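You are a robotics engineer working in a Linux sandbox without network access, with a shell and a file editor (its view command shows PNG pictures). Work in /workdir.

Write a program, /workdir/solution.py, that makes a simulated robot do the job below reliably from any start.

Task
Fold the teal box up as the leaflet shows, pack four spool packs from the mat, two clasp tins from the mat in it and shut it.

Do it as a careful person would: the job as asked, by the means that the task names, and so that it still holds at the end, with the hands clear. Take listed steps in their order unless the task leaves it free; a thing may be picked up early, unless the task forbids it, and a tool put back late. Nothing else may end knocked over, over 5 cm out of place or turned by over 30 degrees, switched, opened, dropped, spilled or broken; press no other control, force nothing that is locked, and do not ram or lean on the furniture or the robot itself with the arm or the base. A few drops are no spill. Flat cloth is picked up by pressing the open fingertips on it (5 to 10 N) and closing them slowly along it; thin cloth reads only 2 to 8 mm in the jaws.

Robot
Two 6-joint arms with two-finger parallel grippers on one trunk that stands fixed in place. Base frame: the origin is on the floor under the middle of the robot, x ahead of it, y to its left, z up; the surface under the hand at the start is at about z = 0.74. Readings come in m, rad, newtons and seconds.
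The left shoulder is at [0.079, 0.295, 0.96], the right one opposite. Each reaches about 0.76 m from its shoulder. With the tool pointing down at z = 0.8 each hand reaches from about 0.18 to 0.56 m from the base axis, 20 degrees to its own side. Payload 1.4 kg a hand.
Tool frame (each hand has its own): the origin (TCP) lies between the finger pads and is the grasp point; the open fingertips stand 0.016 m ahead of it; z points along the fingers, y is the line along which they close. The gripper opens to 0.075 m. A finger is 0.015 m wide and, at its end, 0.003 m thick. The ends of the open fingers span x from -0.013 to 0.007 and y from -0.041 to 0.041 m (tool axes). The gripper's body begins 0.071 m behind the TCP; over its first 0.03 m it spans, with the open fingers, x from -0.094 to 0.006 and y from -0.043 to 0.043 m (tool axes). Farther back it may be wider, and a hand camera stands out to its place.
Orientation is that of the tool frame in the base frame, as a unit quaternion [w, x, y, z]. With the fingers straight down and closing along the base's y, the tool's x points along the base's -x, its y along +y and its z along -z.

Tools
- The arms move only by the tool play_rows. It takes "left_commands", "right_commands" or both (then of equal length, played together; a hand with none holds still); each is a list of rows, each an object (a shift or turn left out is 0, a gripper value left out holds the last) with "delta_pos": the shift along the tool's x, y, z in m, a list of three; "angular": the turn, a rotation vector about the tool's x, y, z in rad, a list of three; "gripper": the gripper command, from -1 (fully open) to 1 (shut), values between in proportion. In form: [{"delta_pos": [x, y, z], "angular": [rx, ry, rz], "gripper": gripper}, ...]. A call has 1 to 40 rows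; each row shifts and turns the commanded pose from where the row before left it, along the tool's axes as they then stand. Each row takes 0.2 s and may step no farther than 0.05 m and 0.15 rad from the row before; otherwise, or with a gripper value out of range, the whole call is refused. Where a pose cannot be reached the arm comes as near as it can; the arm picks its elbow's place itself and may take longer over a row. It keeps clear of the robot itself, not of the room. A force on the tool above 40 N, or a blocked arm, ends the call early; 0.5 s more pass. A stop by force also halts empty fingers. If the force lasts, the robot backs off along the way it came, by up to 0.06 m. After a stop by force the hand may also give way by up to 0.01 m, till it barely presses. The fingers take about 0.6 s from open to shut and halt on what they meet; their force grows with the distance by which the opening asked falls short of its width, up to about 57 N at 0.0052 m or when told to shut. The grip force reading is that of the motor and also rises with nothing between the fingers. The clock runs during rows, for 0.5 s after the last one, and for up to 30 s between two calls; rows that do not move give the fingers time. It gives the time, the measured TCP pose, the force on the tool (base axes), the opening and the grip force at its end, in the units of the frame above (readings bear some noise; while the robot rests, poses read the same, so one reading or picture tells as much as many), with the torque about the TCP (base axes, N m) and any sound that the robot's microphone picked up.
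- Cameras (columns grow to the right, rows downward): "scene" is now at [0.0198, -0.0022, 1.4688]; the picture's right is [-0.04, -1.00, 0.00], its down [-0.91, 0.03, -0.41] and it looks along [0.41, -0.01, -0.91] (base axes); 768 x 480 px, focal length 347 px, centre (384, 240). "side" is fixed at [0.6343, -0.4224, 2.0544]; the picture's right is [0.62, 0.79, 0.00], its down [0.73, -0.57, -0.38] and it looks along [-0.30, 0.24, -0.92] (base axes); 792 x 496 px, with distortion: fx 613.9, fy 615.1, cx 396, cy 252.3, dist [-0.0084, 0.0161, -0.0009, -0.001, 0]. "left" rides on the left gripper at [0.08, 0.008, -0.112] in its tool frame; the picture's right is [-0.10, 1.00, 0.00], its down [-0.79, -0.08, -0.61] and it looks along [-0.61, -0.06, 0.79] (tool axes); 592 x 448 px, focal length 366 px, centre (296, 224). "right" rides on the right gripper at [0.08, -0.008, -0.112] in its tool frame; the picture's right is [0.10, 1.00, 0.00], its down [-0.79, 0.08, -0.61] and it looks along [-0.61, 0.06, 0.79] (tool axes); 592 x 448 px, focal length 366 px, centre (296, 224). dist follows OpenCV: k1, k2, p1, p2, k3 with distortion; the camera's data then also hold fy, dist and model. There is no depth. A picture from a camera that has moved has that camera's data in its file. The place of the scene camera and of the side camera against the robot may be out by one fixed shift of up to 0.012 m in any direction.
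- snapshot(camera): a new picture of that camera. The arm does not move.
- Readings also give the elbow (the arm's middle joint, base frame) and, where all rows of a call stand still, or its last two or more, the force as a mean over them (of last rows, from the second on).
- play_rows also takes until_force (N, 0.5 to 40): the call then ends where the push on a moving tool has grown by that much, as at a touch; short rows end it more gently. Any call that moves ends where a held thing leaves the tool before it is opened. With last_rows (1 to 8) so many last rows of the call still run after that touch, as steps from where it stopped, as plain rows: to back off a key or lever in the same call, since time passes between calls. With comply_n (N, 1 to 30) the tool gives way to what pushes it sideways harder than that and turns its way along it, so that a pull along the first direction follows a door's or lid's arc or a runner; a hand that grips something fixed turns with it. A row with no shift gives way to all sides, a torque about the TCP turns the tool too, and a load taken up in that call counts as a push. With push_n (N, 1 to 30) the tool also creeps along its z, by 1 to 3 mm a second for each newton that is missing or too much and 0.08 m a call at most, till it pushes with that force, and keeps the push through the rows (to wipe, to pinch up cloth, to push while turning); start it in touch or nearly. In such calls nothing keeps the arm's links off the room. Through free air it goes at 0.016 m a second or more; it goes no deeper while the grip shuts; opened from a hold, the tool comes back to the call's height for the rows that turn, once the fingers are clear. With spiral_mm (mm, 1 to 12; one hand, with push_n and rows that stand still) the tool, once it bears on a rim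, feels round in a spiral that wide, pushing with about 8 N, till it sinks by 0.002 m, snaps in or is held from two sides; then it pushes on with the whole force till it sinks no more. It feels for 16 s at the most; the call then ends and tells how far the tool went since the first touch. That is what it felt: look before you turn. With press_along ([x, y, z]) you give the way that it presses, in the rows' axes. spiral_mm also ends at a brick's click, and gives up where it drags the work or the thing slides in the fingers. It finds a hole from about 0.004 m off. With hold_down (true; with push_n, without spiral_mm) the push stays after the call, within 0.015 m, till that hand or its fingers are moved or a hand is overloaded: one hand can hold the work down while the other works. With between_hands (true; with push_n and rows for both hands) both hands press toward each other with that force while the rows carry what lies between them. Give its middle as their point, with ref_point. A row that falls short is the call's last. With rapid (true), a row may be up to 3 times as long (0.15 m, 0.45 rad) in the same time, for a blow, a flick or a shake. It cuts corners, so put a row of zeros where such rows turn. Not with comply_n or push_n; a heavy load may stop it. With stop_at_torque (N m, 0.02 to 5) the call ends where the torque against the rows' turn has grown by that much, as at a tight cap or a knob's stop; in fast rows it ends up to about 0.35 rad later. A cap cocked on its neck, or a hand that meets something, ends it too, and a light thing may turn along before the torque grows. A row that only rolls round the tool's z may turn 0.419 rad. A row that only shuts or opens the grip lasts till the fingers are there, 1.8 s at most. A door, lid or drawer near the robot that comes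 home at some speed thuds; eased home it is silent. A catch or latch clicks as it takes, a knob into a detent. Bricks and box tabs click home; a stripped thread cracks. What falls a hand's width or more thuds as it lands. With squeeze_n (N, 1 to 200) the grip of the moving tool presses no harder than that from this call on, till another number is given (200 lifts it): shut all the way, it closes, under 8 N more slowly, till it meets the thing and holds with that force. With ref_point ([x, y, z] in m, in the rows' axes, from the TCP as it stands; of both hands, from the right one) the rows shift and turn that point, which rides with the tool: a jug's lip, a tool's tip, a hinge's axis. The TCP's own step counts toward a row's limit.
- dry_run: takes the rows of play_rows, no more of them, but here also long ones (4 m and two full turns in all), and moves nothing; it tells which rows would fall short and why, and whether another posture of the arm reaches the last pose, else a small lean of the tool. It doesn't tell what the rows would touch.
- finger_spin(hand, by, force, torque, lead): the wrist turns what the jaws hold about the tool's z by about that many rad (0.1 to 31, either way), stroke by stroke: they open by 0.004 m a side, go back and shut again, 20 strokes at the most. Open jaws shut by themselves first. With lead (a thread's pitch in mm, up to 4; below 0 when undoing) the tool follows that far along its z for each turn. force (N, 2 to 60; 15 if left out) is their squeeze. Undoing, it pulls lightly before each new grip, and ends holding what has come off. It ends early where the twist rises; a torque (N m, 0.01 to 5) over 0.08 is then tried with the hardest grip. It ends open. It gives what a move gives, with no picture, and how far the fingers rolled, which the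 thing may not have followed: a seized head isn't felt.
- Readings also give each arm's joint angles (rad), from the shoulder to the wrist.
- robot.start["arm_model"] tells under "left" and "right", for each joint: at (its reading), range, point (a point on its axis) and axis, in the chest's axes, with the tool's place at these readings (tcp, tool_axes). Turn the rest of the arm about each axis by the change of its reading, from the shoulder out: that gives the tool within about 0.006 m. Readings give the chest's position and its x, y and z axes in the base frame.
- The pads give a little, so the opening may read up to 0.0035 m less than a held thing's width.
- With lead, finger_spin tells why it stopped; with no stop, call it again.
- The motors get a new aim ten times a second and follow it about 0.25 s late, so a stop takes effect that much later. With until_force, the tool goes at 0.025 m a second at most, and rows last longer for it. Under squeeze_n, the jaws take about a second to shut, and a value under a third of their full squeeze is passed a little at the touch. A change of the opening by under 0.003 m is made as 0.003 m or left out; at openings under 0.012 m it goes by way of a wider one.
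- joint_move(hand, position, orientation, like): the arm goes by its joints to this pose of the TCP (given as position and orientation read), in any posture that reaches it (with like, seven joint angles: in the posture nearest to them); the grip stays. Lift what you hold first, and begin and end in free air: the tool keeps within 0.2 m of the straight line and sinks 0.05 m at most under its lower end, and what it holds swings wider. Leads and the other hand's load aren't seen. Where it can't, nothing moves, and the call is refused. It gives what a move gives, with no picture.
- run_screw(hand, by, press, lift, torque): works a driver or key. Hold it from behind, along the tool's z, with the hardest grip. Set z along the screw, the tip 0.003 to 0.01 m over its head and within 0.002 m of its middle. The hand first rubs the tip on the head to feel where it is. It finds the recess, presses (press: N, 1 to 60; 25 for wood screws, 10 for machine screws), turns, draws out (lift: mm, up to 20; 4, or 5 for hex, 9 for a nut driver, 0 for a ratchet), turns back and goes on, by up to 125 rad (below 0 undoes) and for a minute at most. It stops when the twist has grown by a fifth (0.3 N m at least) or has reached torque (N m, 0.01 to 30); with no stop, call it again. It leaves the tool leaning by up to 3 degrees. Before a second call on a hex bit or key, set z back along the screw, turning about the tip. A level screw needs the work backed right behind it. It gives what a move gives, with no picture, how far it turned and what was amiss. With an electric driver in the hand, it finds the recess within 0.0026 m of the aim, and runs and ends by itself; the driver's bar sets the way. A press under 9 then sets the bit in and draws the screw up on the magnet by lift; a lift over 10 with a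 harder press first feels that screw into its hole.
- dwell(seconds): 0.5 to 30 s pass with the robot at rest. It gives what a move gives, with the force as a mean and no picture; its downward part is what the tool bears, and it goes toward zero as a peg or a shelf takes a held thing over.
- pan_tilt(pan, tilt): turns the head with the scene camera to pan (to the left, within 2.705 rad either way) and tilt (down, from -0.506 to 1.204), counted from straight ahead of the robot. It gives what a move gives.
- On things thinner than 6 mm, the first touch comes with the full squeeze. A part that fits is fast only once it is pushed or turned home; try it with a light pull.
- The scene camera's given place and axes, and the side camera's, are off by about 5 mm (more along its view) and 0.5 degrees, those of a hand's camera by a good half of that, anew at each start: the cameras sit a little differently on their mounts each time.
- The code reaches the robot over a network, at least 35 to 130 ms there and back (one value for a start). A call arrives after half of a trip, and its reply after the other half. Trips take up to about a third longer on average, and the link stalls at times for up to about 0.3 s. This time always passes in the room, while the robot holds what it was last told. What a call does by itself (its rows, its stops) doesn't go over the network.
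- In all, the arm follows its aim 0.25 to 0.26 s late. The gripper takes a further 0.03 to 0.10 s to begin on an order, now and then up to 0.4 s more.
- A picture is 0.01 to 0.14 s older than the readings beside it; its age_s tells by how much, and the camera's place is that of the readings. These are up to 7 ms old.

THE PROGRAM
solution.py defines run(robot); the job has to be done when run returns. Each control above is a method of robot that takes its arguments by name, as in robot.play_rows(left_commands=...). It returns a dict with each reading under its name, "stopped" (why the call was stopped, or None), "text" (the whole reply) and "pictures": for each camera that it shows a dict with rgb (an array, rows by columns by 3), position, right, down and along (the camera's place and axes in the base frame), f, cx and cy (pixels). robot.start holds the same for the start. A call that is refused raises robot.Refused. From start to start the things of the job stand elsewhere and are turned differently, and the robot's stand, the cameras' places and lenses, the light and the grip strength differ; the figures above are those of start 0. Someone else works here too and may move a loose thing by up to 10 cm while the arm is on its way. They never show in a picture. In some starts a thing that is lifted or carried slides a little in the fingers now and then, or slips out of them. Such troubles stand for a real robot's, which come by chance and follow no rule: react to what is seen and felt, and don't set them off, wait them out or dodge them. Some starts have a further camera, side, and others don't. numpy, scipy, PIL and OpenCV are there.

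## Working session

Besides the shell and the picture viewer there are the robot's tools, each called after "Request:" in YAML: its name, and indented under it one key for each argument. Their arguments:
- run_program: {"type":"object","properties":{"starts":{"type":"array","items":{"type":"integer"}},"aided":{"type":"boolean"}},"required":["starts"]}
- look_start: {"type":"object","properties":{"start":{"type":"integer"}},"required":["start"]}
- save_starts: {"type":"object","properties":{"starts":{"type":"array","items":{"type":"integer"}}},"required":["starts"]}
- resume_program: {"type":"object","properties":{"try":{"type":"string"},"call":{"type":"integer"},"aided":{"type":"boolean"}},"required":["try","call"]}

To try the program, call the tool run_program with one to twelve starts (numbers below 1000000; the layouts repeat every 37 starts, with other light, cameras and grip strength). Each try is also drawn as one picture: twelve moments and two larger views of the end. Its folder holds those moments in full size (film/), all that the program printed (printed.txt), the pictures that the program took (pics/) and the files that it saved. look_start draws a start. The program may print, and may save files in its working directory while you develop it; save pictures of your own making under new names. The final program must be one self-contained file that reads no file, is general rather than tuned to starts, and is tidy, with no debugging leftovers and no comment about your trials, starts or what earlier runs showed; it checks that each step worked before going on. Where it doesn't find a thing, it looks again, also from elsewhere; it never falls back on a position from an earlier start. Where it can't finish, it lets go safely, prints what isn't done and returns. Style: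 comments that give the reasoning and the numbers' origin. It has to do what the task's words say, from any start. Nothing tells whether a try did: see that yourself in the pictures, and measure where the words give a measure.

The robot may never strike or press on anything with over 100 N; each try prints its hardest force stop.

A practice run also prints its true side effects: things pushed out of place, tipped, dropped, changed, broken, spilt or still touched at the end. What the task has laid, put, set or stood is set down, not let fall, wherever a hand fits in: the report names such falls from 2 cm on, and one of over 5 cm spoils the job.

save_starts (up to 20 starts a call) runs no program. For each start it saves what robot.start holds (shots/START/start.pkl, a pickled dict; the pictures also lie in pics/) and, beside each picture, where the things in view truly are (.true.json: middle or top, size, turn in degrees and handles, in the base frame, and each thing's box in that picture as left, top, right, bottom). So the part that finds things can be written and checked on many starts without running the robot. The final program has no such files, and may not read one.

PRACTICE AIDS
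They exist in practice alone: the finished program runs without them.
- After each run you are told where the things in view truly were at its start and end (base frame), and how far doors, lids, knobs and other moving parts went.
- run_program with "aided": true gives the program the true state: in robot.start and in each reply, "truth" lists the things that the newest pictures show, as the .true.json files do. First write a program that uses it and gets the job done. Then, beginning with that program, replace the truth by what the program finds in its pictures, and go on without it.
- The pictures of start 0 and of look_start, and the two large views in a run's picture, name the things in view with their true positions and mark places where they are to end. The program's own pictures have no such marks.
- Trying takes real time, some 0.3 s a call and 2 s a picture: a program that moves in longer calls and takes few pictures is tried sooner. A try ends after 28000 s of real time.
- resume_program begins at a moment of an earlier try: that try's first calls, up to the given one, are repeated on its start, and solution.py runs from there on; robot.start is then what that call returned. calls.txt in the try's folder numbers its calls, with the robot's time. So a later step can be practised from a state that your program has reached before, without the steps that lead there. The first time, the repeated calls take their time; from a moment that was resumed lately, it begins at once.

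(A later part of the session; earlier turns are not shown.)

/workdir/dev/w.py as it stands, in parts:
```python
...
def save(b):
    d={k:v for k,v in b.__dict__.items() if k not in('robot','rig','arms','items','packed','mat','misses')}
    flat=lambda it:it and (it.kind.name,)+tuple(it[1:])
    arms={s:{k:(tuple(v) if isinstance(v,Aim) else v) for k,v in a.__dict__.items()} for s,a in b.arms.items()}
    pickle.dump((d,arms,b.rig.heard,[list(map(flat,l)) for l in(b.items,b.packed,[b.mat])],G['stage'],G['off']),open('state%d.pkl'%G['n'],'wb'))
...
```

View /workdir/view/ends112.png

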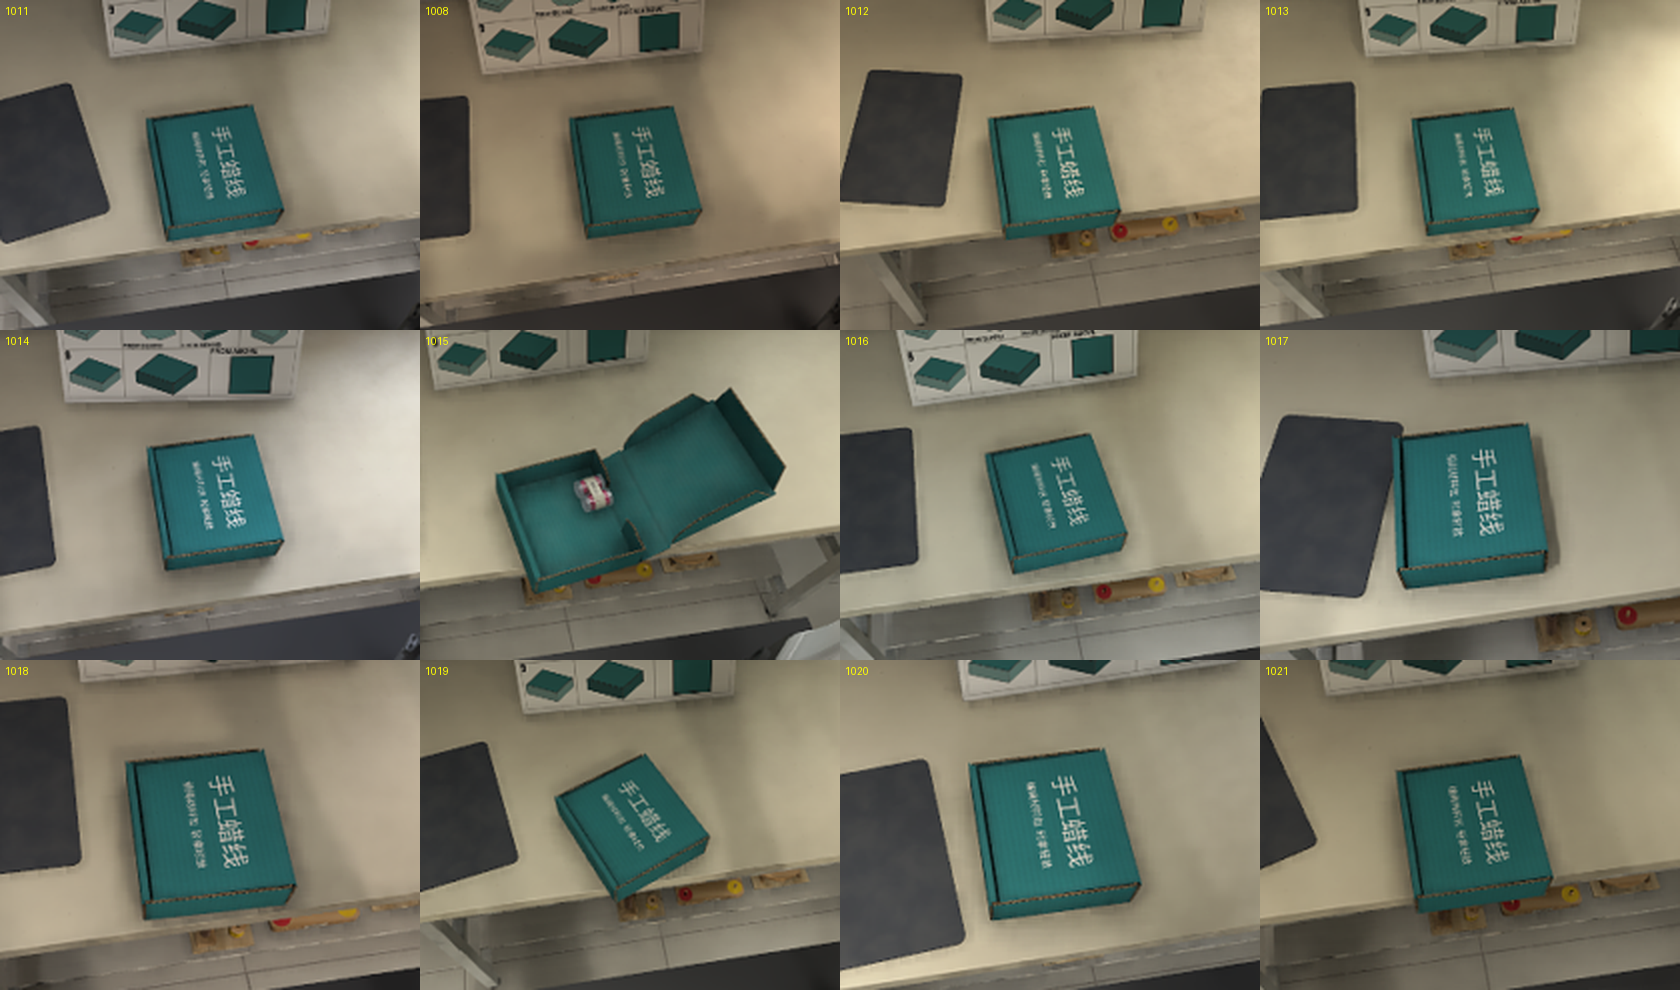

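```bash
cd /workdir; python3 - <<'E'
from PIL import Image, ImageDraw
import glob, numpy as np, cv2
def crop(f,w=260,h=200,W=390,H=300):
    im=Image.open(f).convert('RGB')
    a=np.asarray(im).astype(int)
    m=(a[...,1]-a[...,0]>22)&(a[...,2]-a[...,0]>15)
    n,l,st,c=cv2.connectedComponentsWithStats(m.astype('uint8'))
    k=1+np.argmax(st[1:,4]); cx,cy=c[k]
    cr=im.crop((int(cx-w/2-25),int(cy-h/2),int(cx+w/2-25),int(cy+h/2))).resize((W,H),Image.LANCZOS)
    ImageDraw.Draw(cr).text((5,5),f.split('/')[1][-4:]+' '+f.split('/')[-1],fill=(255,255,0))
    return cr
fs=sorted(glob.glob('runs/112_start1020/pics/*scene.png'))[-8:]+sorted(glob.glob('runs/112_start1015/pics/*scene.png'))[-12:]
M=Image.new('RGB',(390*4,300*5))
for i,f in enumerate(fs): M.paste(crop(f),(390*(i%4),300*(i//4)))
M.save('view/chk112.png')
E
grep -n "only .* of the" solution.py; grep -n "^def \|^class \|    def " solution.py | sed -n 150,260p
```

```text
1874:            # The creases' forces are only roughly known; what is missing shows as a lag of the finger.
2503:    raise GiveUp(f'only {len(bench.packed)} of the {len(PLACES)} items are packed')
1289:def rehearse(stroke, ways):
1297:def key_moments(script):
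1298:    def differ(a, b):
1310:def placed(points, poses):
1318:def rate_hand(bench, arm, aims, poses):
1348:def box_margins(bench, poses):
1360:def arms_margin(one, other):
1366:def worth(margin):
1370:def pose_of(state):
1374:def remoteness(poses, pose):
1379:class Prospects:
1382:    def __init__(self, bench, step, poses, limits=9):
1402:    def grudge(self, side, way):
1408:    def bodies(self, side, aims, pose):
1418:    def best(self, costs=0):
1442:def destinations(bench):
1460:def regrips(grips, reached):
1469:def plan(bench, steps, slides):
1515:class Crease:
1521:    def __init__(self, place, outward, length, way):
1526:    def space(self, vector):
1529:    def jaws(self, inner, outer, on_inner=(0, 0), on_outer=(0, 0), shut=None):
1536:    def finger(self, outer, tilt, force=(0, 0), span=PAD):
1540:    def pinch(self, depth, tilt, span, height=SINK, press=0, pull=0, share=1, shut=None):
1545:    def astride(self, tilt, radius, span=PAD, press=0):
1551:    def tips(self, hand):
1557:    def measure(self, hand):
1563:def land(hand, crease, depth, span, press, over=0):
1574:def let_go(hand, crease, press):
1583:def prise(hand, crease, span, press, squeeze, pull, shut_by, top):
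1594:def crack(hand, crease):
1600:def lift(hand, crease, angle, top=42):
1616:def overbend(hand, crease, radius, top):
1625:def erect(hand, crease, angle, top):
1643:def take_upright(hand, crease, radius, squeeze=200):
1648:def hand_room(card, script):
1653:def outer_panel(name, state, tries):
1663:    def stroke(hand):
1676:    def hindered(way):
1692:def pin_ways(spots, state):
1703:def pin(hand, aim, press):
1709:def unpin(hand):
1714:def fold_ear(name, state, tries):
1721:    def stroke(hand, helper):
1724:        def on_ear(wall, angle, gap=0, height=0, torque=0):
1756:def crease_wall_top(state):
1761:    def stroke(hand, helper):
1765:        def free(tip):
1768:        def under(angle, share):
1795:def brace(hand):
1807:def unbrace(hand, crease):
1815:def raise_front_wall(state):
1820:    def tip(wall, top):
1823:    def stroke(hand, helper):
1826:        def pushing(point, force=(0, 0)):
1846:def fold_front_over(state):
1851:    def tip(wall, top):
1857:    def stroke(hand, helper):
1860:        def pushing(point, force=(0, 0)):
1885:def squeeze_home(hand, crease):
1891:    def astride(span, height, press=0):
1912:def tuck_front(state):
1916:    def tip(wall):
1919:    def stroke(hand, helper):
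1923:        def standing(wall, span):
1960:def seat_front(tries):
1962:    def press(hand):
1969:    def squeeze(hand):
1982:def lid_end(wall, lid):
1987:def raise_back_wall(state):
1989:    def stroke(hand, helper):
1992:        def holding(wall, tilt, radius=0.022, span=PAD, share=1):
2012:def slide(state, target):
2017:    def moved(aim, share):
2021:    def carry(hand):
2031:    def drag(hand):
2054:def sweep_lid(hand, helper, start, rest):
2058:    def behind(angle, force, off=0):
2077:def stand_back_wall(hand, helper):
2083:    def at_root(wall, off=0):
2097:def tuck_lid(hand, helper, bent):
2104:    def backing(out, up, force=0):
2107:    def on_lid(slope, short, off=0):
2111:    def on_flap(slope, flap, radius, force, press=1, off=0):
2117:    def pressing(slope, force):
2120:    def lead(aim, backed=None, gain=0.5):
2145:def shut_lid(state, packed):
2149:    def stroke(hand, helper):
2160:def press_lid(state):
2162:    def stroke(hand):
2185:def grip_on(item, heading, lean, gap, height=0):
2190:def loading():
2192:    def stroke(hand):
2201:def ahead_of(bench, item):
2209:def carry_aims(bench, lean, start, end):
2219:class Packer:
2222:    def __init__(self, bench):
2227:    def margin(self, side, aims, held):
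2240:    def stances(self, side, lean, item, held):
2249:    def transfer(self, item, goals, held=None):
2263:    def places_for(self, item):
2269:    def stopover(self, item, least):
2285:    def next_transfer(self):
2302:def move_item(bench, transfer, wary):
2306:    def go(aims, **options):
2309:    def lower(item, heading, gap, **options):
2317:    def check_grip():
2321:    def set_down(stance):
2361:def perform(bench, step, choice, wary):
2375:def keep_at(bench, due, what):
2402:def calibrate(bench):
```

View /workdir/view/chk112.png

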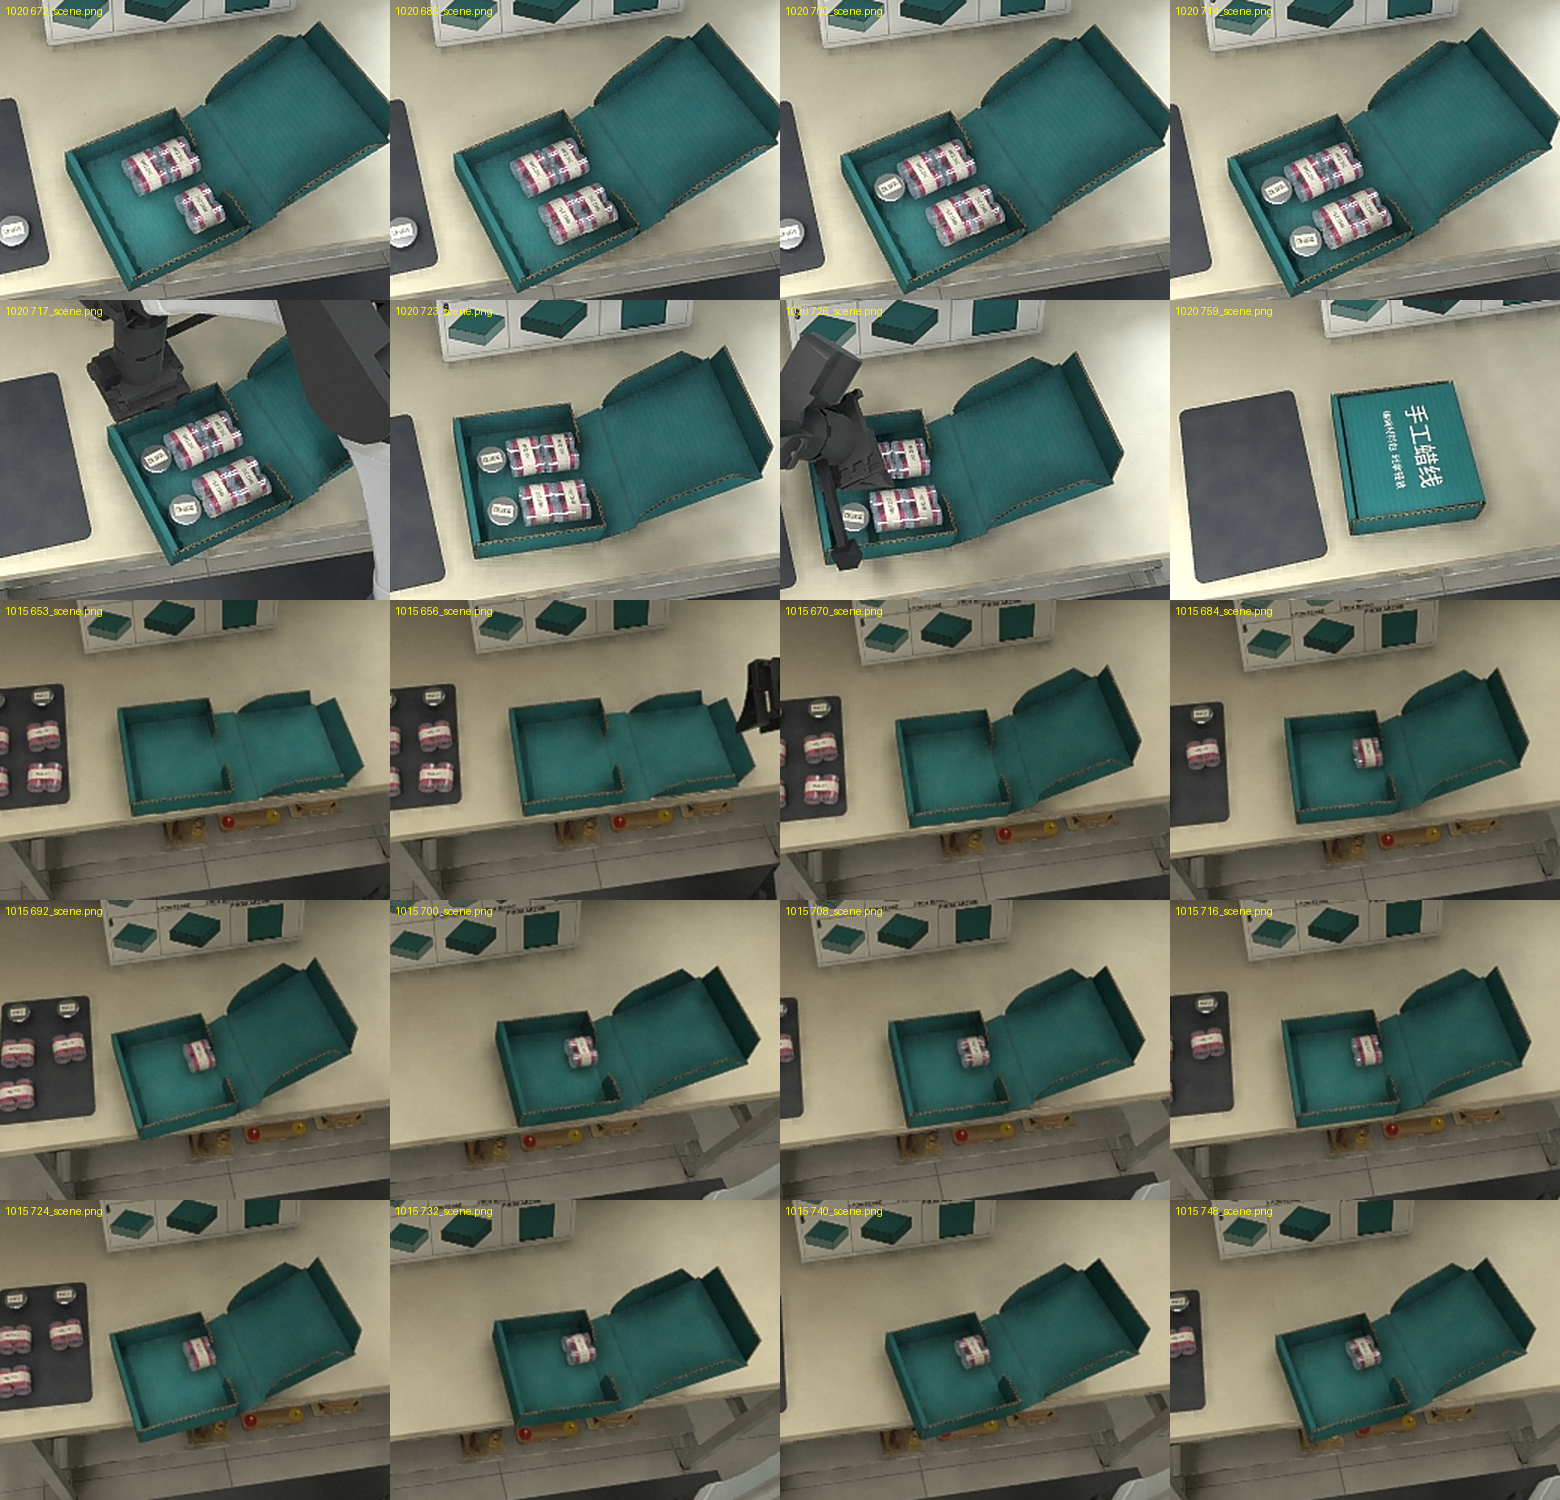

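```bash
cd /workdir; sed -n 2170,2360p solution.py; sed -n 2455,2528p solution.py
```

```text
# -------------------------------------------------------------------- packing

# Three rows on the base, from the back. The fingers fit beside each place, the wings and the flap pass
# outside them. The rows are close, so a pack is lowered a little ahead of its place and shoved back.
ROWS = [(PACK, -0.057), (PACK, -0.01), (TIN, 0.042)]
PLACES = [Item(kind, x, y, 0, BOARD) for kind, y in ROWS for x in (0.04, -0.04)]
SHOVE = {PACK.name: 0.008, TIN.name: 0}
OVER_ITEMS, OVER_WALLS = 0.046, 0.069  # heights of a carried item's foot: 0.012 over what it passes
LEANS = (0, 8, 16, 24, 32, 40, 47, -10, -18)

# heading: where the hand's camera points. The lean is the same all the way, so the item stays level.
Stance = namedtuple('Stance', 'margin item heading')
Transfer = namedtuple('Transfer', 'score side lean start end')


def grip_on(item, heading, lean, gap, height=0):
    R = upright(np.r_[ray(heading), 0], lean)
    return Aim(np.array([item.x, item.y, TABLE + item.foot + 0.007 + height]) + R[:, 2] * (0.007, 0.007, 0), R, gap)


def loading():
    """Only ever planned, so that the box is slid to where one hand reaches all its places."""
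    def stroke(hand):
        frame = Frame(0, 0, 0)
        for place in PLACES:
            hand.go([frame.inward(grip_on(place, 90 * hand.way.flip, hand.way.lean, 0.06, up)) for up in (0, 0.075)])

    ways = [Way(lean / 200, flip, lean) for flip in (1, -1) for lean in LEANS[:4]]
    return Step('packing', stroke, [ways], EITHER_HAND, {})


def ahead_of(bench, item):
    """Where an item that is to lie here gets lowered."""
    if item.foot != BOARD:
        return item
    x, y = ray(bench.box['yaw'] + 90) * SHOVE[item.kind.name]
    return item._replace(x=item.x + x, y=item.y + y)


def carry_aims(bench, lean, start, end):
    """As low as may be, so that an item that slips does not fall far."""
    swing, goal, aims = (end.heading - start.heading + 180) % 360 - 180, ahead_of(bench, end.item), []
    for k in np.linspace(0, 1, 9):
        x, y = np.add(np.multiply(start.item[1:3], 1 - k), np.multiply(goal[1:3], k))
        height = OVER_WALLS if bench.from_base(np.array([x, y, TABLE])) < 0.08 else OVER_ITEMS
        aims.append(grip_on(goal._replace(x=x, y=y, foot=0), start.heading + swing * k, lean, 0, height))
    return aims


class Packer:
    """Finds out, for the table as it is now, how an item can get into the box."""

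    def __init__(self, bench):
        self.bench = bench
        self.card = cKDTree(frame_of(bench.box).place(box_points(bench.box)))
        self.stowed = list(map(bench.on_table, bench.packed))

    def margin(self, side, aims, held):
        q = self.bench.arms[side].rough(np.array([aim.p for aim in aims]), np.array([aim.R for aim in aims]))
        reach = joint_slack(q).min() / 0.12
        if reach <= 0:
            return reach
        centres, radii = (np.concatenate(part) for part in zip(*map(hand_in_space, aims)))
        # The fingers are meant to come close to the base and to the table; the rest of the hand is not.
        high = centres[:, 2] > TABLE + 0.022
        room = np.min([self.bench.room(centres, held), np.where(high, self.card.query(centres)[0], 1),
                       np.where(radii > 0.012, centres[:, 2] - TABLE - MAT, 1)]
                      + [from_item(item, centres) for item in self.stowed], axis=0)
        return min(reach, ((room - radii).min() + 0.002) / 0.008, (body_room(side, q, hull(WIDE)).min() + 0.008) / 0.02)

    def stances(self, side, lean, item, held):
        """The two best ways for a hand to stand to an item, or to the place where it is to lie."""
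        free = item.kind is TIN and (item is held or item.foot != BOARD)
        gap, found = min(WIDE, item.kind.width + (0.02 if item is held else 0.008)), []
        for heading in item.yaw + (np.arange(0, 360, 20) if free else np.array([90, -90])):
            aims = [grip_on(item, heading, lean, gap, height) for height in (0, 0.075)]
            found.append(Stance(self.margin(side, aims, held), item, heading))
        return sorted((stance for stance in found if stance.margin > 0), key=lambda stance: -stance.margin)[:2]

    def transfer(self, item, goals, held=None):
        """The best way to take an item to one of these places, or None."""
        failed = [(miss.side, miss.lean) for name, miss in self.bench.misses
                  if name == 'transfer' and distance(miss.start.item, item) < 0.01]
        options = [Transfer(worth(min(start.margin, end.margin)) - max(lean / 200, -lean / 80)
                            - 0.1 * failed.count((side, lean)), side, lean, start, end)
                   for side, lean in product(SIDES, LEANS) for start in self.stances(side, lean, item, held or item)
                   for goal in goals for end in self.stances(side, lean, goal, held or item)]
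        for option in sorted(options, key=lambda option: -option.score):
            aims = [aim._replace(gap=item.kind.width) for aim in carry_aims(self.bench, *option[2:])]
            if self.margin(option.side, aims, held or item) > 0.1:
                return option
        return None

    def places_for(self, item):
        """The free places in the hindmost row that is not full, if that row is for its kind."""
        free = [place for place in PLACES if all(distance(place, other) > 0.03 for other in self.bench.packed)]
        own = [place for place in free if place.kind is item.kind]
        return [self.bench.on_table(place) for place in own if place.y == own[0].y]

    def stopover(self, item, least):
        """A transfer to a free spot from which one of the hands can take the item on into the box."""
        bench = self.bench
        spots = np.array([(x, y, TABLE) for x, y in product(np.arange(0.28, 0.6, 0.02), np.arange(-0.2, 0.26, 0.02))])
        low = spots + UP * 0.01
        clear = np.min([bench.room(low, item) - 0.055, self.card.query(low)[0] - 0.07, bench.from_base(spots) - 0.07,
                        spots[:, 0] - bench.edge - 0.04, abs(bench.from_mat(spots)) - 0.025], axis=0) > 0
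        for x, y, _ in sorted(spots[clear], key=lambda spot: np.hypot(spot[0] - 0.25, spot[1]))[:24:3]:
            for yaw in (90, 60, 120)[:1 if item.kind is TIN else 3]:
                there = item._replace(x=x, y=y, yaw=yaw, foot=bench.foot_at(x, y))
                first = self.transfer(item, [there])
                second = first and self.transfer(there, self.places_for(item), item)
                if second and min(first.score, second.score) > least:
                    return first
        return None

    def next_transfer(self):
        """Packs before tins, as they lie behind them; the easiest first."""
        for kind, _ in ORDER:
            items = sorted((item for item in self.bench.items if item.kind is kind), key=lambda item: item.x)
            direct = [option for item in items for option in [self.transfer(item, self.places_for(item))] if option]
            best = max(direct, key=lambda option: option.score, default=None)
            if best and best.score > 0.45:
                return best
            for item in items:
                option = self.stopover(item, best.score + 0.15 if best else -1)
                if option:
                    return option
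            if best:
                return best
        return None


def move_item(bench, transfer, wary):
    _, side, lean, start, end = transfer
    arm, kind = bench.arms[side], start.item.kind

    def go(aims, **options):
        bench.rig.go({side: aims}, **options)

    def lower(item, heading, gap, **options):
        """Gives the item shifted by what the hand was found to be off, just above the others."""
        go([grip_on(item, heading, lean, gap, 0.036)], speed=0.01, **options)
        miss = 0.7 * (arm.pose().p - arm.goal.p)
        item = item._replace(x=item.x - miss[0], y=item.y - miss[1], foot=item.foot - miss[2])
        go([grip_on(item, heading, lean, gap, height) for height in (0.03, 0)], speed=0.006, **options)
        return item

    def check_grip():
        if abs(arm.opening - kind.width + 0.001) > 0.006:
            raise Setback(f'the {kind.name} is not squarely in the jaws')

    def set_down(stance):
        ahead = ahead_of(bench, stance.item)
        item = lower(ahead, stance.heading, 0, carrying=True)
        item = item._replace(x=item.x + stance.item.x - ahead.x, y=item.y + stance.item.y - ahead.y)
        go([grip_on(item, stance.heading, lean, 0)], speed=0.004, carrying=True)
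        arm.gap = arm.opening
        aim = grip_on(item, stance.heading, lean, min(WIDE, arm.opening + 0.009))
        go([aim] * 3 + [raised(aim, 0.075)], speed=0.012, squeeze_n=200)

    over = grip_on(start.item, start.heading, lean, WIDE, 0.04)
    bench.travel(side, arm.solve(over._replace(p=over.p - over.R[:, 2] * 0.04)), WIDE)
    bench.rig.sync(side)
    seen, contrast = pinpoint(bench.hand_view(arm, bench.picture(side), arm.links()), start.item, 0.016)
    if contrast < kind.least:
        if wary:
            raise Setback(f'the {kind.name} seems to have been moved')
        seen = start.item  # the head camera has just found it there again; it shows badly from this side
    start = start._replace(item=seen, heading=start.heading + (seen.yaw - start.item.yaw) * (kind is PACK))
    go([grip_on(lower(seen, start.heading, min(WIDE, kind.width + 0.02)), start.heading, lean, 0)] * 4,
       closing=1, squeeze_n=20)
    check_grip()
    try:
        go(carry_aims(bench, lean, start, end), speed=0.018, carrying=True)
        check_grip()
        set_down(end)
    except Setback:
        if arm.opening > 0.02 and arm.gap == 0:  # still held: put it back rather than let it fall
            p, R = arm.pose()[:2]
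            here = Stance(0, seen._replace(x=p[0], y=p[1]), bearing(R[:, 0]))
            go(carry_aims(bench, lean, here, start), speed=0.012, carrying=True)
            set_down(start)
        raise


# -------------------------------------------------------------------- the job

WALLS, WINGS = ([f'{end} {part}' for end in ENDS] for part in ('wall', 'wing'))
EARS = [f'{end} {which} ear' for which in ('front', 'back') for end in ENDS]


def raise_back(bench):
    def due(state, tries):
        if state['back wall'] + state['lid'] > 25:
            return []
        return [raise_back_wall(state) if state['flap'] > 45 else outer_panel('flap', state, tries['flap'])]

    keep_at(bench, due, 'the back wall is not up')


def arrived(bench, view, place, laid):
    """An item is seen on its place, or it was laid there, out of sight, and shows nowhere else."""
    kind = place.kind
    own = [item for item in bench.items if item.kind is kind]
    plain = sum(pinpoint(view, item, 0.004)[1] > 1.5 * kind.least for item in own)
    due = sum(other.kind is kind for other in PLACES) - sum(other.kind is kind for other in bench.packed)
    return any(distance(bench.in_box(item), place) < 0.015 for item in own) or laid and plain < due


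def pack(bench):
    wary, slides = True, 0
    for _ in range(40):
        if len(bench.packed) == len(PLACES):
            return
        step, choice = plan(bench, [loading()], slides)
        if choice.cast is None:
            break
        slides = 0 if step.name == 'packing' else slides + 1
        if slides:
            perform(bench, step, choice, False)
            continue
        transfer = Packer(bench).next_transfer()
        if transfer is None:
            bench.misses += [(step.name, choice)] * 3
            bench.look()
            continue
        place, laid = bench.in_box(transfer.end.item), True
        try:
            move_item(bench, transfer, wary)
        except Setback as setback:
            print(f'{place.kind.name}: {setback}')
            bench.back_off(0.02)
            bench.misses.append(('transfer', transfer))
            laid = False
        view = bench.look()
        wary = all(distance(item, transfer.start.item) > 0.005 for item in bench.items)
        if place.foot == BOARD and arrived(bench, view, place, laid):
            bench.packed.append(place)
            bench.find_items(view)
    raise GiveUp(f'only {len(bench.packed)} of the {len(PLACES)} items are packed')


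def shut(bench):
    def due(state, tries):
        # The flap's edge meets the front wall at 165 degrees; beyond that it is inside.
        angle = state['back wall'] + state['lid']
        return [shut_lid(state, bench.packed)] if angle < 167 else [press_lid(state)] * bool(angle < 178 - tries['lid'])

    keep_at(bench, due, 'the lid is not shut')


STAGES = [Bench.survey, calibrate, raise_sides, fold_ears, lock_front, crease_lid, raise_back, pack, shut]


def run(robot):
    bench = Bench(robot)
    try:
        for stage in STAGES:
            stage(bench)
        print('The box is folded, packed and shut.')
    except (GiveUp, Setback, robot.Refused) as reason:
        bench.back_off()
        if bench.box:
            bench.park()
        print(f'Not done: {reason}.')
```

```bash
cd /workdir; grep -n "packed" solution.py; ls dev | head -80
```

```text
904:        self.box, self.items, self.packed = None, [], []
936:        """The leaflet's drawings are teal too, and packed items cover the card."""
941:        if self.packed:
995:        self.items, taken = [], list(map(self.on_table, self.packed))
997:            count -= sum(item.kind is kind for item in self.packed)
2055:    """One finger sweeps the lid over from behind, while the other hand pins the box by a packed item."""
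2145:def shut_lid(state, packed):
2147:    rest = min(packed, key=lambda item: (item.kind is not PACK, abs(item.y) > 0.03, item.x))
2225:        self.stowed = list(map(bench.on_table, bench.packed))
2265:        free = [place for place in PLACES if all(distance(place, other) > 0.03 for other in self.bench.packed)]
2469:    due = sum(other.kind is kind for other in PLACES) - sum(other.kind is kind for other in bench.packed)
2476:        if len(bench.packed) == len(PLACES):
2501:            bench.packed.append(place)
2503:    raise GiveUp(f'only {len(bench.packed)} of the {len(PLACES)} items are packed')
2510:        return [shut_lid(state, bench.packed)] if angle < 167 else [press_lid(state)] * bool(angle < 178 - tries['lid'])
2523:        print('The box is folded, packed and shut.')
base0.py
c1.py
c10.py
c11.py
c12.py
c13.py
c14.py
c15.py
c16.py
c17.py
c2.py
c3.py
c4.py
c5.py
c6.py
c7.py
c8.py
c9.py
d1.py
e1.py
e10.py
e11.py
e12.py
e13.py
e14.py
e15.py
e16.py
e17.py
e18.py
e19.py
e2.py
e20.py
e21.py
e22.py
e23.py
e24.py
e25.py
e26.py
e27.py
e28.py
e29.py
e3.py
e30.py
e31.py
e32.py
e33.py
e34.py
e35.py
e36.py
e37.py
e38.py
e39.py
e4.py
e40.py
e41.py
e42.py
e43.py
e44.py
e45.py
e46.py
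e47.py
e5.py
e6.py
e7.py
e8.py
e9.py
f1.py
f10.py
f11.py
f12.py
f13.py
f14.py
f2.py
f3.py
f4.py
f5.py
f6.py
f7.py
f8.py
f9.py
```

```bash
cd /workdir; sed -n 895,1075p solution.py
```

```text
class Bench:
    """The table and what is on it, as the pictures have shown it, and the arms' ways over it."""

    def __init__(self, robot):
        self.robot, self.rig = robot, Rig(robot)
        self.arms = self.rig.arms
        self.eye = np.zeros(3), np.eye(3)  # the head camera's shift and turn from where it is said to be
        self.box, self.items, self.packed = None, [], []
        self.loose = HINGED  # the panels whose angles may still change
        self.misses = []  # the steps that did not work, and how they were tried
        self.edge = self.leaflet = self.mat = self.pan = None

    # Pictures

    def picture(self, camera):
        return self.robot.snapshot(camera=camera)['pictures'][camera]

    def turn_head(self, pan):
        self.rig.take(self.robot.pan_tilt(pan=pan, tilt=HEAD_TILT))

    def head_view(self):
        view = View(self.picture('scene'))
        view.place, view.axes = view.place + self.eye[0], view.axes @ self.eye[1]
        for side, arm in self.arms.items():
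            view.hide_balls(*arm_balls(side, arm.true_angles(arm.q), arm.opening))
            view.hide_balls(*hand_in_space(arm.pose()))
            view.hide_balls(np.linspace(*forward(side, arm.q)[2][1:3], 7), np.full(7, 0.045))
        return self.hide_others(view)

    def hand_view(self, arm, picture, q, shrink=1):
        view = View(picture, *arm.lens_at(q), shrink)
        p, R = arm.tips_at(q)[:2]
        outline = np.array([(-0.006, 0.006), (0.012, 0.006), (0.045, -0.075), (-0.006, -0.075)])
        for s in (-1, 1):
            view.hide_polygon(p + np.c_[np.full(4, 0.012), s * (outline[:, 0] + arm.opening / 2), outline[:, 1]] @ R.T)
        view.known[int(0.72 * len(view.known)):] = 0  # the gripper's rail
        return self.hide_others(view)

    def hide_others(self, view):
        """The leaflet's drawings are teal too, and packed items cover the card."""
        if self.leaflet is not None:
            foot, right, left = self.leaflet
            view.hide_polygon(np.array([(foot + 0.12 * up, y, TABLE + up) for y, up in (
                (right, 0.012), (left, 0.012), (left, 0.4), (right, 0.4))]))
        if self.packed:
            view.fill_holes()
        return view

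    # The first look

    def survey(self):
        self.rig.swing({side: [PARKED[side]] for side in SIDES})
        for self.pan in HEAD_PANS:
            self.turn_head(self.pan)
            view = self.head_view()
            self.box = search_box(view, dict.fromkeys(HINGED, 0), range(-180, 180, 30))
            if self.box and view.overlap(self.box)[0] > 0.8:
                break
        else:
            raise GiveUp('the flat blank is not to be seen')
        place, axes = view.place, view.axes
        view.crop_to(frame_of(self.box).place(box_points(self.box)), 8)
        fit_camera(view, self.box, (2, 2, 1, 1, 1), (0.009, 0.007))
        self.eye = view.place - place, axes.T @ view.axes
        self.find_furniture(view)
        self.find_items(view)
        self.find_mat(view)

    def find_furniture(self, view):
        x, y = self.box['x'], self.box['y']
        # The table's edge runs along y: it is the first step in colour that most columns share.
        xs = np.arange(x - 0.05, 0.17, -0.002)
        top = view.from_above(view.rgb, xs, y + np.arange(-0.38, 0.38, 0.002))
        top = cv2.GaussianBlur(top.astype(float), (0, 0), 1)
        steps = np.median(abs(top[4:] - top[:-4]).sum(axis=2), axis=1)
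        self.edge = xs[3:][np.argmax(np.r_[steps, 99] > 40)]
        # The leaflet's foot is 0.033 nearer than its lowest drawings seem to lie on the table.
        count, labels, stats, _ = cv2.connectedComponentsWithStats((view.teal > 0.5).astype(np.uint8))
        areas = stats[1:, cv2.CC_STAT_AREA]
        drawings = [view.on_level(np.argwhere(labels == k + 1)[:, ::-1])
                    for k in range(count - 1) if 40 < areas[k] < areas.max() / 4]
        lowest = sorted((d for d in drawings if d[:, 0].min() > x + 0.15), key=lambda d: d[:, 0].min())[:3]
        if lowest:
            points = np.vstack(lowest)
            self.leaflet = points[:, 0].min() - 0.033, points[:, 1].min() - 0.06, points[:, 1].max() + 0.09

    def find_mat(self, view):
        """It lies under the items, whose rows run along it."""
        if len(self.items) > 3:
            places = np.array([item[1:3] for item in self.items])
            along = np.linalg.svd(places - places.mean(axis=0))[2][0]
            mat = Item(DARK_MAT, *places.mean(axis=0), bearing(along) + 90, 0)
            self.mat = pinpoint(view, pinpoint(view, mat, 0.04)[0], 0.012)[0]

    def find_items(self, view):
        """The items that are not yet in the box."""
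        far = self.leaflet[0] + 0.06 if self.leaflet else 0.8
        xs, ys = np.arange(self.edge, far, 0.004), np.arange(min(self.box['y'], 0) - 0.1, 0.45, 0.004)
        self.items, taken = [], list(map(self.on_table, self.packed))
        for kind, count in ORDER:
            count -= sum(item.kind is kind for item in self.packed)
            self.items += find(view, kind, count, xs, ys, self.foot_at, taken + self.items) if count else []

    def on_table(self, item):
        """An item of the box's frame in the base frame."""
        x, y, _ = frame_of(self.box).place((item.x, item.y, 0))
        return item._replace(x=x, y=y, yaw=item.yaw + self.box['yaw'])

    def in_box(self, item):
        x, y, _ = frame_of(self.box).local((item.x, item.y, TABLE))
        return item._replace(x=x, y=y, yaw=item.yaw - self.box['yaw'])

    # Room

    def from_mat(self, points):
        if self.mat is None:
            return np.ones(points.shape[:-1])
        return (abs(Frame(*self.mat[1:4]).local(points)[..., :2]) - MAT_HALF).max(axis=-1)

    def from_base(self, points):
        return (abs(frame_of(self.box).local(points)[..., :2]) - (SIDE_HINGE, FRONT_HINGE)).max(axis=-1)

    def foot_at(self, x, y):
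        point = np.array([x, y, TABLE])
        return MAT if self.from_mat(point) < 0 else BOARD if self.from_base(point) < 0 else 0

    def footing(self, points):
        """How far points are from leaving the bare table."""
        return np.minimum(points[..., 0] - self.edge, self.from_mat(points))

    def room(self, points, but=None):
        """Distance from the robot's body, the leaflet and the loose items."""
        (x, y, z), room = np.moveaxis(points, -1, 0), from_body(points)
        if self.leaflet:
            foot, right, left = self.leaflet
            room = np.minimum(room, np.maximum(foot + 0.12 * (z - TABLE) - x, np.maximum(right - y, y - left)))
        for item in self.items:
            if item is not but:
                room = np.minimum(room, from_item(item, points))
        return room

    # Moving through free air

    def travel(self, side, q, gap=None, states=(), wanted=0.02):
        """Swing an arm to a posture, by way of higher ones if the straight way is not clear."""
        arm, other = self.arms[side], self.arms[SIDES[side == 'left']]
        card = cKDTree(np.vstack([frame_of(state).place(box_points(state)) for state in (self.box, *states)]))
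        others = [arm_balls(other.side, posture, other.opening)
                  for posture in (other.q_sent, other.true_angles(other.q))]
        span = max(arm.gap, gap or 0)

        def clearance(posture):
            centres, radii = hand_in_space(arm.tips_at(posture)._replace(gap=span))
            room = np.minimum(self.room(centres), np.minimum(card.query(centres)[0], centres[:, 2] - TABLE))
            return min((room - radii).min(), body_room(side, posture, hull(span)),
                       *(apart(arm_balls(side, posture, span), balls) for balls in others))

        def vias(posture):
            p, R = arm.tips_at(posture)[:2]
            inward = (SHOULDER[side] - p) * (1, 1, 0)
            higher = [arm.rough(p + UP * up + inward * back, R) for up, back in ((0.05, 0), (0.1, 0.1), (0.17, 0.2))]
            tucked = np.r_[posture[0], -0.25, 0.05, 1.4, 0, posture[5]]
            return [[]] + [[via] for via in higher if joint_slack(via) > 0] + [[tucked]]

        def length(route):
            return np.linalg.norm(np.diff([arm.q_wanted] + route, axis=0) * (3, 3, 3, 1, 1, 0.5), axis=1).sum()

        def least(route):
            return min(clearance(between) for a, b in zip([arm.q_wanted] + route, route)
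                       for between in np.linspace(a, b, int(abs(b - a).max() / 0.07) + 3)[1:])

        wanted = min(wanted, clearance(arm.q_wanted) - 0.002, clearance(q) - 0.002)
        tried = []
        for route in sorted((a + b + [q] for a, b in product(vias(arm.q_wanted), vias(q))), key=length):
            tried.append((least(route), route))
            if tried[-1][0] >= wanted:
                break
        self.rig.swing({side: max(tried, key=lambda pair: pair[0])[1]}, gap)
```

```bash
cd /workdir; sed -n 2361,2425p solution.py; grep -n "def pinpoint" -B45 -A50 solution.py; ls runs/112_start1015/pics | head -40; cat runs/112_start1015/pics/684_scene.json
```

```text
def perform(bench, step, choice, wary):
    """Do a step and look at what it left. Tells whether the stroke was begun at all."""
    cast = []
    cast += [Hand(bench, side, way, cast, wary) for side, way in zip(choice.cast, choice.ways)]
    try:
        step.stroke(*cast)
    except Setback as setback:
        print(f'{step.name}: {setback}')
        bench.back_off()
    begun = any(hand.worked for hand in cast)
    bench.look({**step.leaves, **choice.ways[0].leaves} if begun else None)
    return begun


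def keep_at(bench, due, what):
    """Do the steps that due(state, tries) lists, in any order, till it lists none.

    tries counts for each step how often in a row it has been done to little avail.
    """
    tries, slides, wary = Counter(), 0, True
    for _ in range(80):
        if slides < 2:  # an angle reads a little differently at each place; the box must not go to and fro for that
            steps = due(bench.box, tries)
        if not steps:
            return
        if max(tries.values(), default=0) > 13:
            break
        step, choice = plan(bench, steps, slides)
        if choice.cast is None:
            break
        before = bench.box
        wary = perform(bench, step, choice, wary)
        slides = slides + 1 if step not in steps else 0
        if wary and step in steps:
            gained = sum(bench.box[name] - before[name] for name, angle in step.leaves.items() if angle >= 0)
            tries[step.name] = 0 if gained > 8 and before.get(step.name, 90) < 60 else tries[step.name] + 1
            if gained < 2.5:
                bench.misses.append((step.name, choice))
    raise GiveUp(what)


def calibrate(bench):
    """Has to be done anew if the blank was moved meanwhile."""
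    for arm in bench.arms.values():
        for _ in range(3):
            before = pose_of(bench.box)
            fits = bench.calibrate(arm)
            bench.look()
            if fits and remoteness(pose_of(bench.box), before) < 0.005:
                break
        else:
            raise GiveUp(f'the {arm.side} arm cannot be calibrated')


def raise_sides(bench):
    """They cannot be bent again once the ears are in, and the front only locks if they stand well."""
    keep_at(bench, lambda state, tries: [outer_panel(name, state, tries[name]) for name in WALLS
                                         if state[name] < 83 - 2.5 * tries[name]], 'the side walls are not up')


def fold_ears(bench):
    keep_at(bench, lambda state, tries: [fold_ear(name, state, tries[name]) for name in EARS
                                         if state[name] < 82 - 3 * tries[name]], 'the ears are not folded in')


811-    """Points along a rectangle of these half sides."""
812-    return [(a * x, b * y, z) for s in (-1, 1) for k in (-0.7, 0, 0.7) for a, b in ((s, k), (k, s))]
813-
814-
815-# A thing is told by a feature that is high at some marks on it and low at others: a pack by the
816-# thread that shows on both sides of its 0.019 band, a tin by the 0.028 x 0.016 label on its grey
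817-# round lid. It is gripped across its width, along x. least is about what empty places score at the most.
818-Kind = namedtuple('Kind', 'name width length height rounding feature high low least')
819-PACK = Kind('spool pack', 0.058, 0.044, 0.029, 0, pinkness, spool_marks((-0.0125, 0.0125)),
820-            spool_marks((-0.006, 0.006)) + list(product((-0.035, 0.035), (-0.0125, 0.0125), [0.022])) * 2, 0.03)
821-TIN = Kind('clasp tin', 0.043, 0.043, 0.023, 0.0215, lightness, border_marks(0.0115, 0.0058, 0.023),
822-           border_marks(0.0172, 0.0112, 0.023), 0.22)
823-DARK_MAT = Kind('mat', *MAT_HALF * 2, MAT, 0, lightness,
824-                *([mark for off in (0.003, 0.01) for mark in border_marks(*MAT_HALF + s * off, 0)] for s in (1, -1)), 0)
825-Item = namedtuple('Item', 'kind x y yaw foot')
826-
827-
828-def distance(item, other):
829-    return np.hypot(item.x - other.x, item.y - other.y)
830-
831-
832-def from_item(item, points):
833-    kind, local = item.kind, (points - (item.x, item.y, TABLE + item.foot)) @ turn(UP, item.yaw)
834-    beyond = np.maximum(abs(local[..., :2]) - (kind.width / 2, kind.length / 2) + kind.rounding, 0)
835-    return np.maximum(np.hypot(beyond[..., 0], beyond[..., 1]) - kind.rounding, local[..., 2] - kind.height)
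836-
837-
838-def match(view, kind, xs, ys, yaws, foot):
839-    """Contrast between a kind's high and low marks, for each turn and place."""
840-    distance = np.linalg.norm(view.place - (xs.mean(), ys.mean(), TABLE))
841-    image = cv2.GaussianBlur(kind.feature(view.rgb), (0, 0), 0.001 * view.f / distance)
842-    scores = []
843-    for yaw in yaws:
844-        high, low = (np.array([view.from_above(image, xs + x, ys + y, foot + z)
845-                               for x, y, z in np.array(marks) @ turn(UP, yaw).T]) for marks in (kind.high, kind.low))
846-        scores.append(high.mean(axis=0) - low.mean(axis=0) - low.std(axis=0) - 0.25 * high.std(axis=0))
847-    if not kind.rounding:
848-        return np.array(scores)
849-    # In shade or glare the label hardly stands out from the glossy lid, but the lid's round outline does.
850-    inside, outside = (np.array([view.from_above(image, xs + x, ys + y, foot + kind.height)
851-                                 for x, y in ray(np.arange(0, 360, 24)).T * (kind.rounding + off)])
852-                       for off in (-0.004, 0.0045))
853-    return np.array(scores) + np.maximum(abs((inside - outside).mean(axis=0)) - (inside - outside).std(axis=0), 0)
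854-
855-
856:def pinpoint(view, item, within):
857-    """The item's best fit near where it was thought to be, and its contrast there."""
858-    for reach, turns in ((within, 18), (within / 4, 6)):
859-        steps = np.linspace(-1, 1, 13)
860-        xs, ys, yaws = item.x + steps * reach, item.y + steps * reach, item.yaw + steps[::2] * turns
861-        scores = match(view, item.kind, xs, ys, yaws, item.foot)
862-        k, i, j = np.unravel_index(scores.argmax(), scores.shape)
863-        item = item._replace(x=xs[i], y=ys[j], yaw=yaws[k])
864-    return item, scores.max()
865-
866-
867-def find(view, kind, count, xs, ys, foot_at, taken=()):
868-    """Up to count things of a kind, best first, but none where one is taken already."""
869-    yaws = np.arange(0, 180, 15)
870-    scores = match(view, kind, xs, ys, yaws, MAT)
871-    best, found = scores.max(axis=0), []
872-    for other in taken:
873-        best[np.hypot(xs[:, None] - other.x, ys - other.y) < 0.036] = -1
874-    for _ in range(count + 2):
875-        i, j = np.unravel_index(best.argmax(), best.shape)
876-        guess = Item(kind, xs[i], ys[j], yaws[scores[:, i, j].argmax()], foot_at(xs[i], ys[j]))
877-        found.append(pinpoint(view, guess, 0.008))
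878-        best[np.hypot(xs[:, None] - xs[i], ys - ys[j]) < 0.036] = -1
879-    return [item for item, score in sorted(found, key=lambda fit: -fit[1])[:count] if score > kind.least]
880-
881-
882-# ---------------------------------------------------------------------- bench
883-
884-ORDER = [(PACK, 4), (TIN, 2)]
885-HEAD_PANS, HEAD_TILT = (-0.15, 0.25, -0.55), 1.08  # the first one shows the table between both shoulders
886-# What to expect of an arm's errors (task: 2 to 6 degrees, some mm); the shoulder always hangs a little.
887-USUAL_ERRORS = np.r_[0, -0.02, np.zeros(13)]
888-ERROR_SPREAD = np.repeat([0.06, 0.02, 0.01, 0.004], [6, 3, 3, 3])
889-REPEAT_SPREAD = np.repeat([0.003, 0.0009], 3)  # play and friction leave this much (rad, m) of a pose to chance
890-
891-
892-def hand_in_space(aim):
893-    balls = hand_balls(aim.gap)
894-    return aim.p + balls[:, :3] @ aim.R.T, balls[:, 3]
895-
896-
897-class Bench:
898-    """The table and what is on it, as the pictures have shown it, and the arms' ways over it."""
899-
900-    def __init__(self, robot):
901-        self.robot, self.rig = robot, Rig(robot)
902-        self.arms = self.rig.arms
903-        self.eye = np.zeros(3), np.eye(3)  # the head camera's shift and turn from where it is said to be
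904-        self.box, self.items, self.packed = None, [], []
905-        self.loose = HINGED  # the panels whose angles may still change
906-        self.misses = []  # the steps that did not work, and how they were tried
000_left.json
000_left.png
000_right.json
000_right.png
000_scene.json
000_scene.png
000_side.json
000_side.png
004_scene.json
004_scene.png
007_left.json
007_left.png
009_left.json
009_left.png
012_left.json
012_left.png
014_left.json
014_left.png
017_left.json
017_left.png
019_left.json
019_left.png
022_left.json
022_left.png
024_left.json
024_left.png
027_left.json
027_left.png
030_left.json
030_left.png
034_left.json
034_left.png
037_left.json
037_left.png
039_left.json
039_left.png
042_left.json
042_left.png
044_left.json
044_left.png
{"position": [0.0249, -0.0107, 1.4737], "right": [-0.1494, -0.9888, 0.0], "down": [-0.8722, 0.1318, -0.4712], "along": [0.4659, -0.0704, -0.8821], "f": 305.7, "cx": 384.0, "cy": 240.0, "age_s": 0.028}
```

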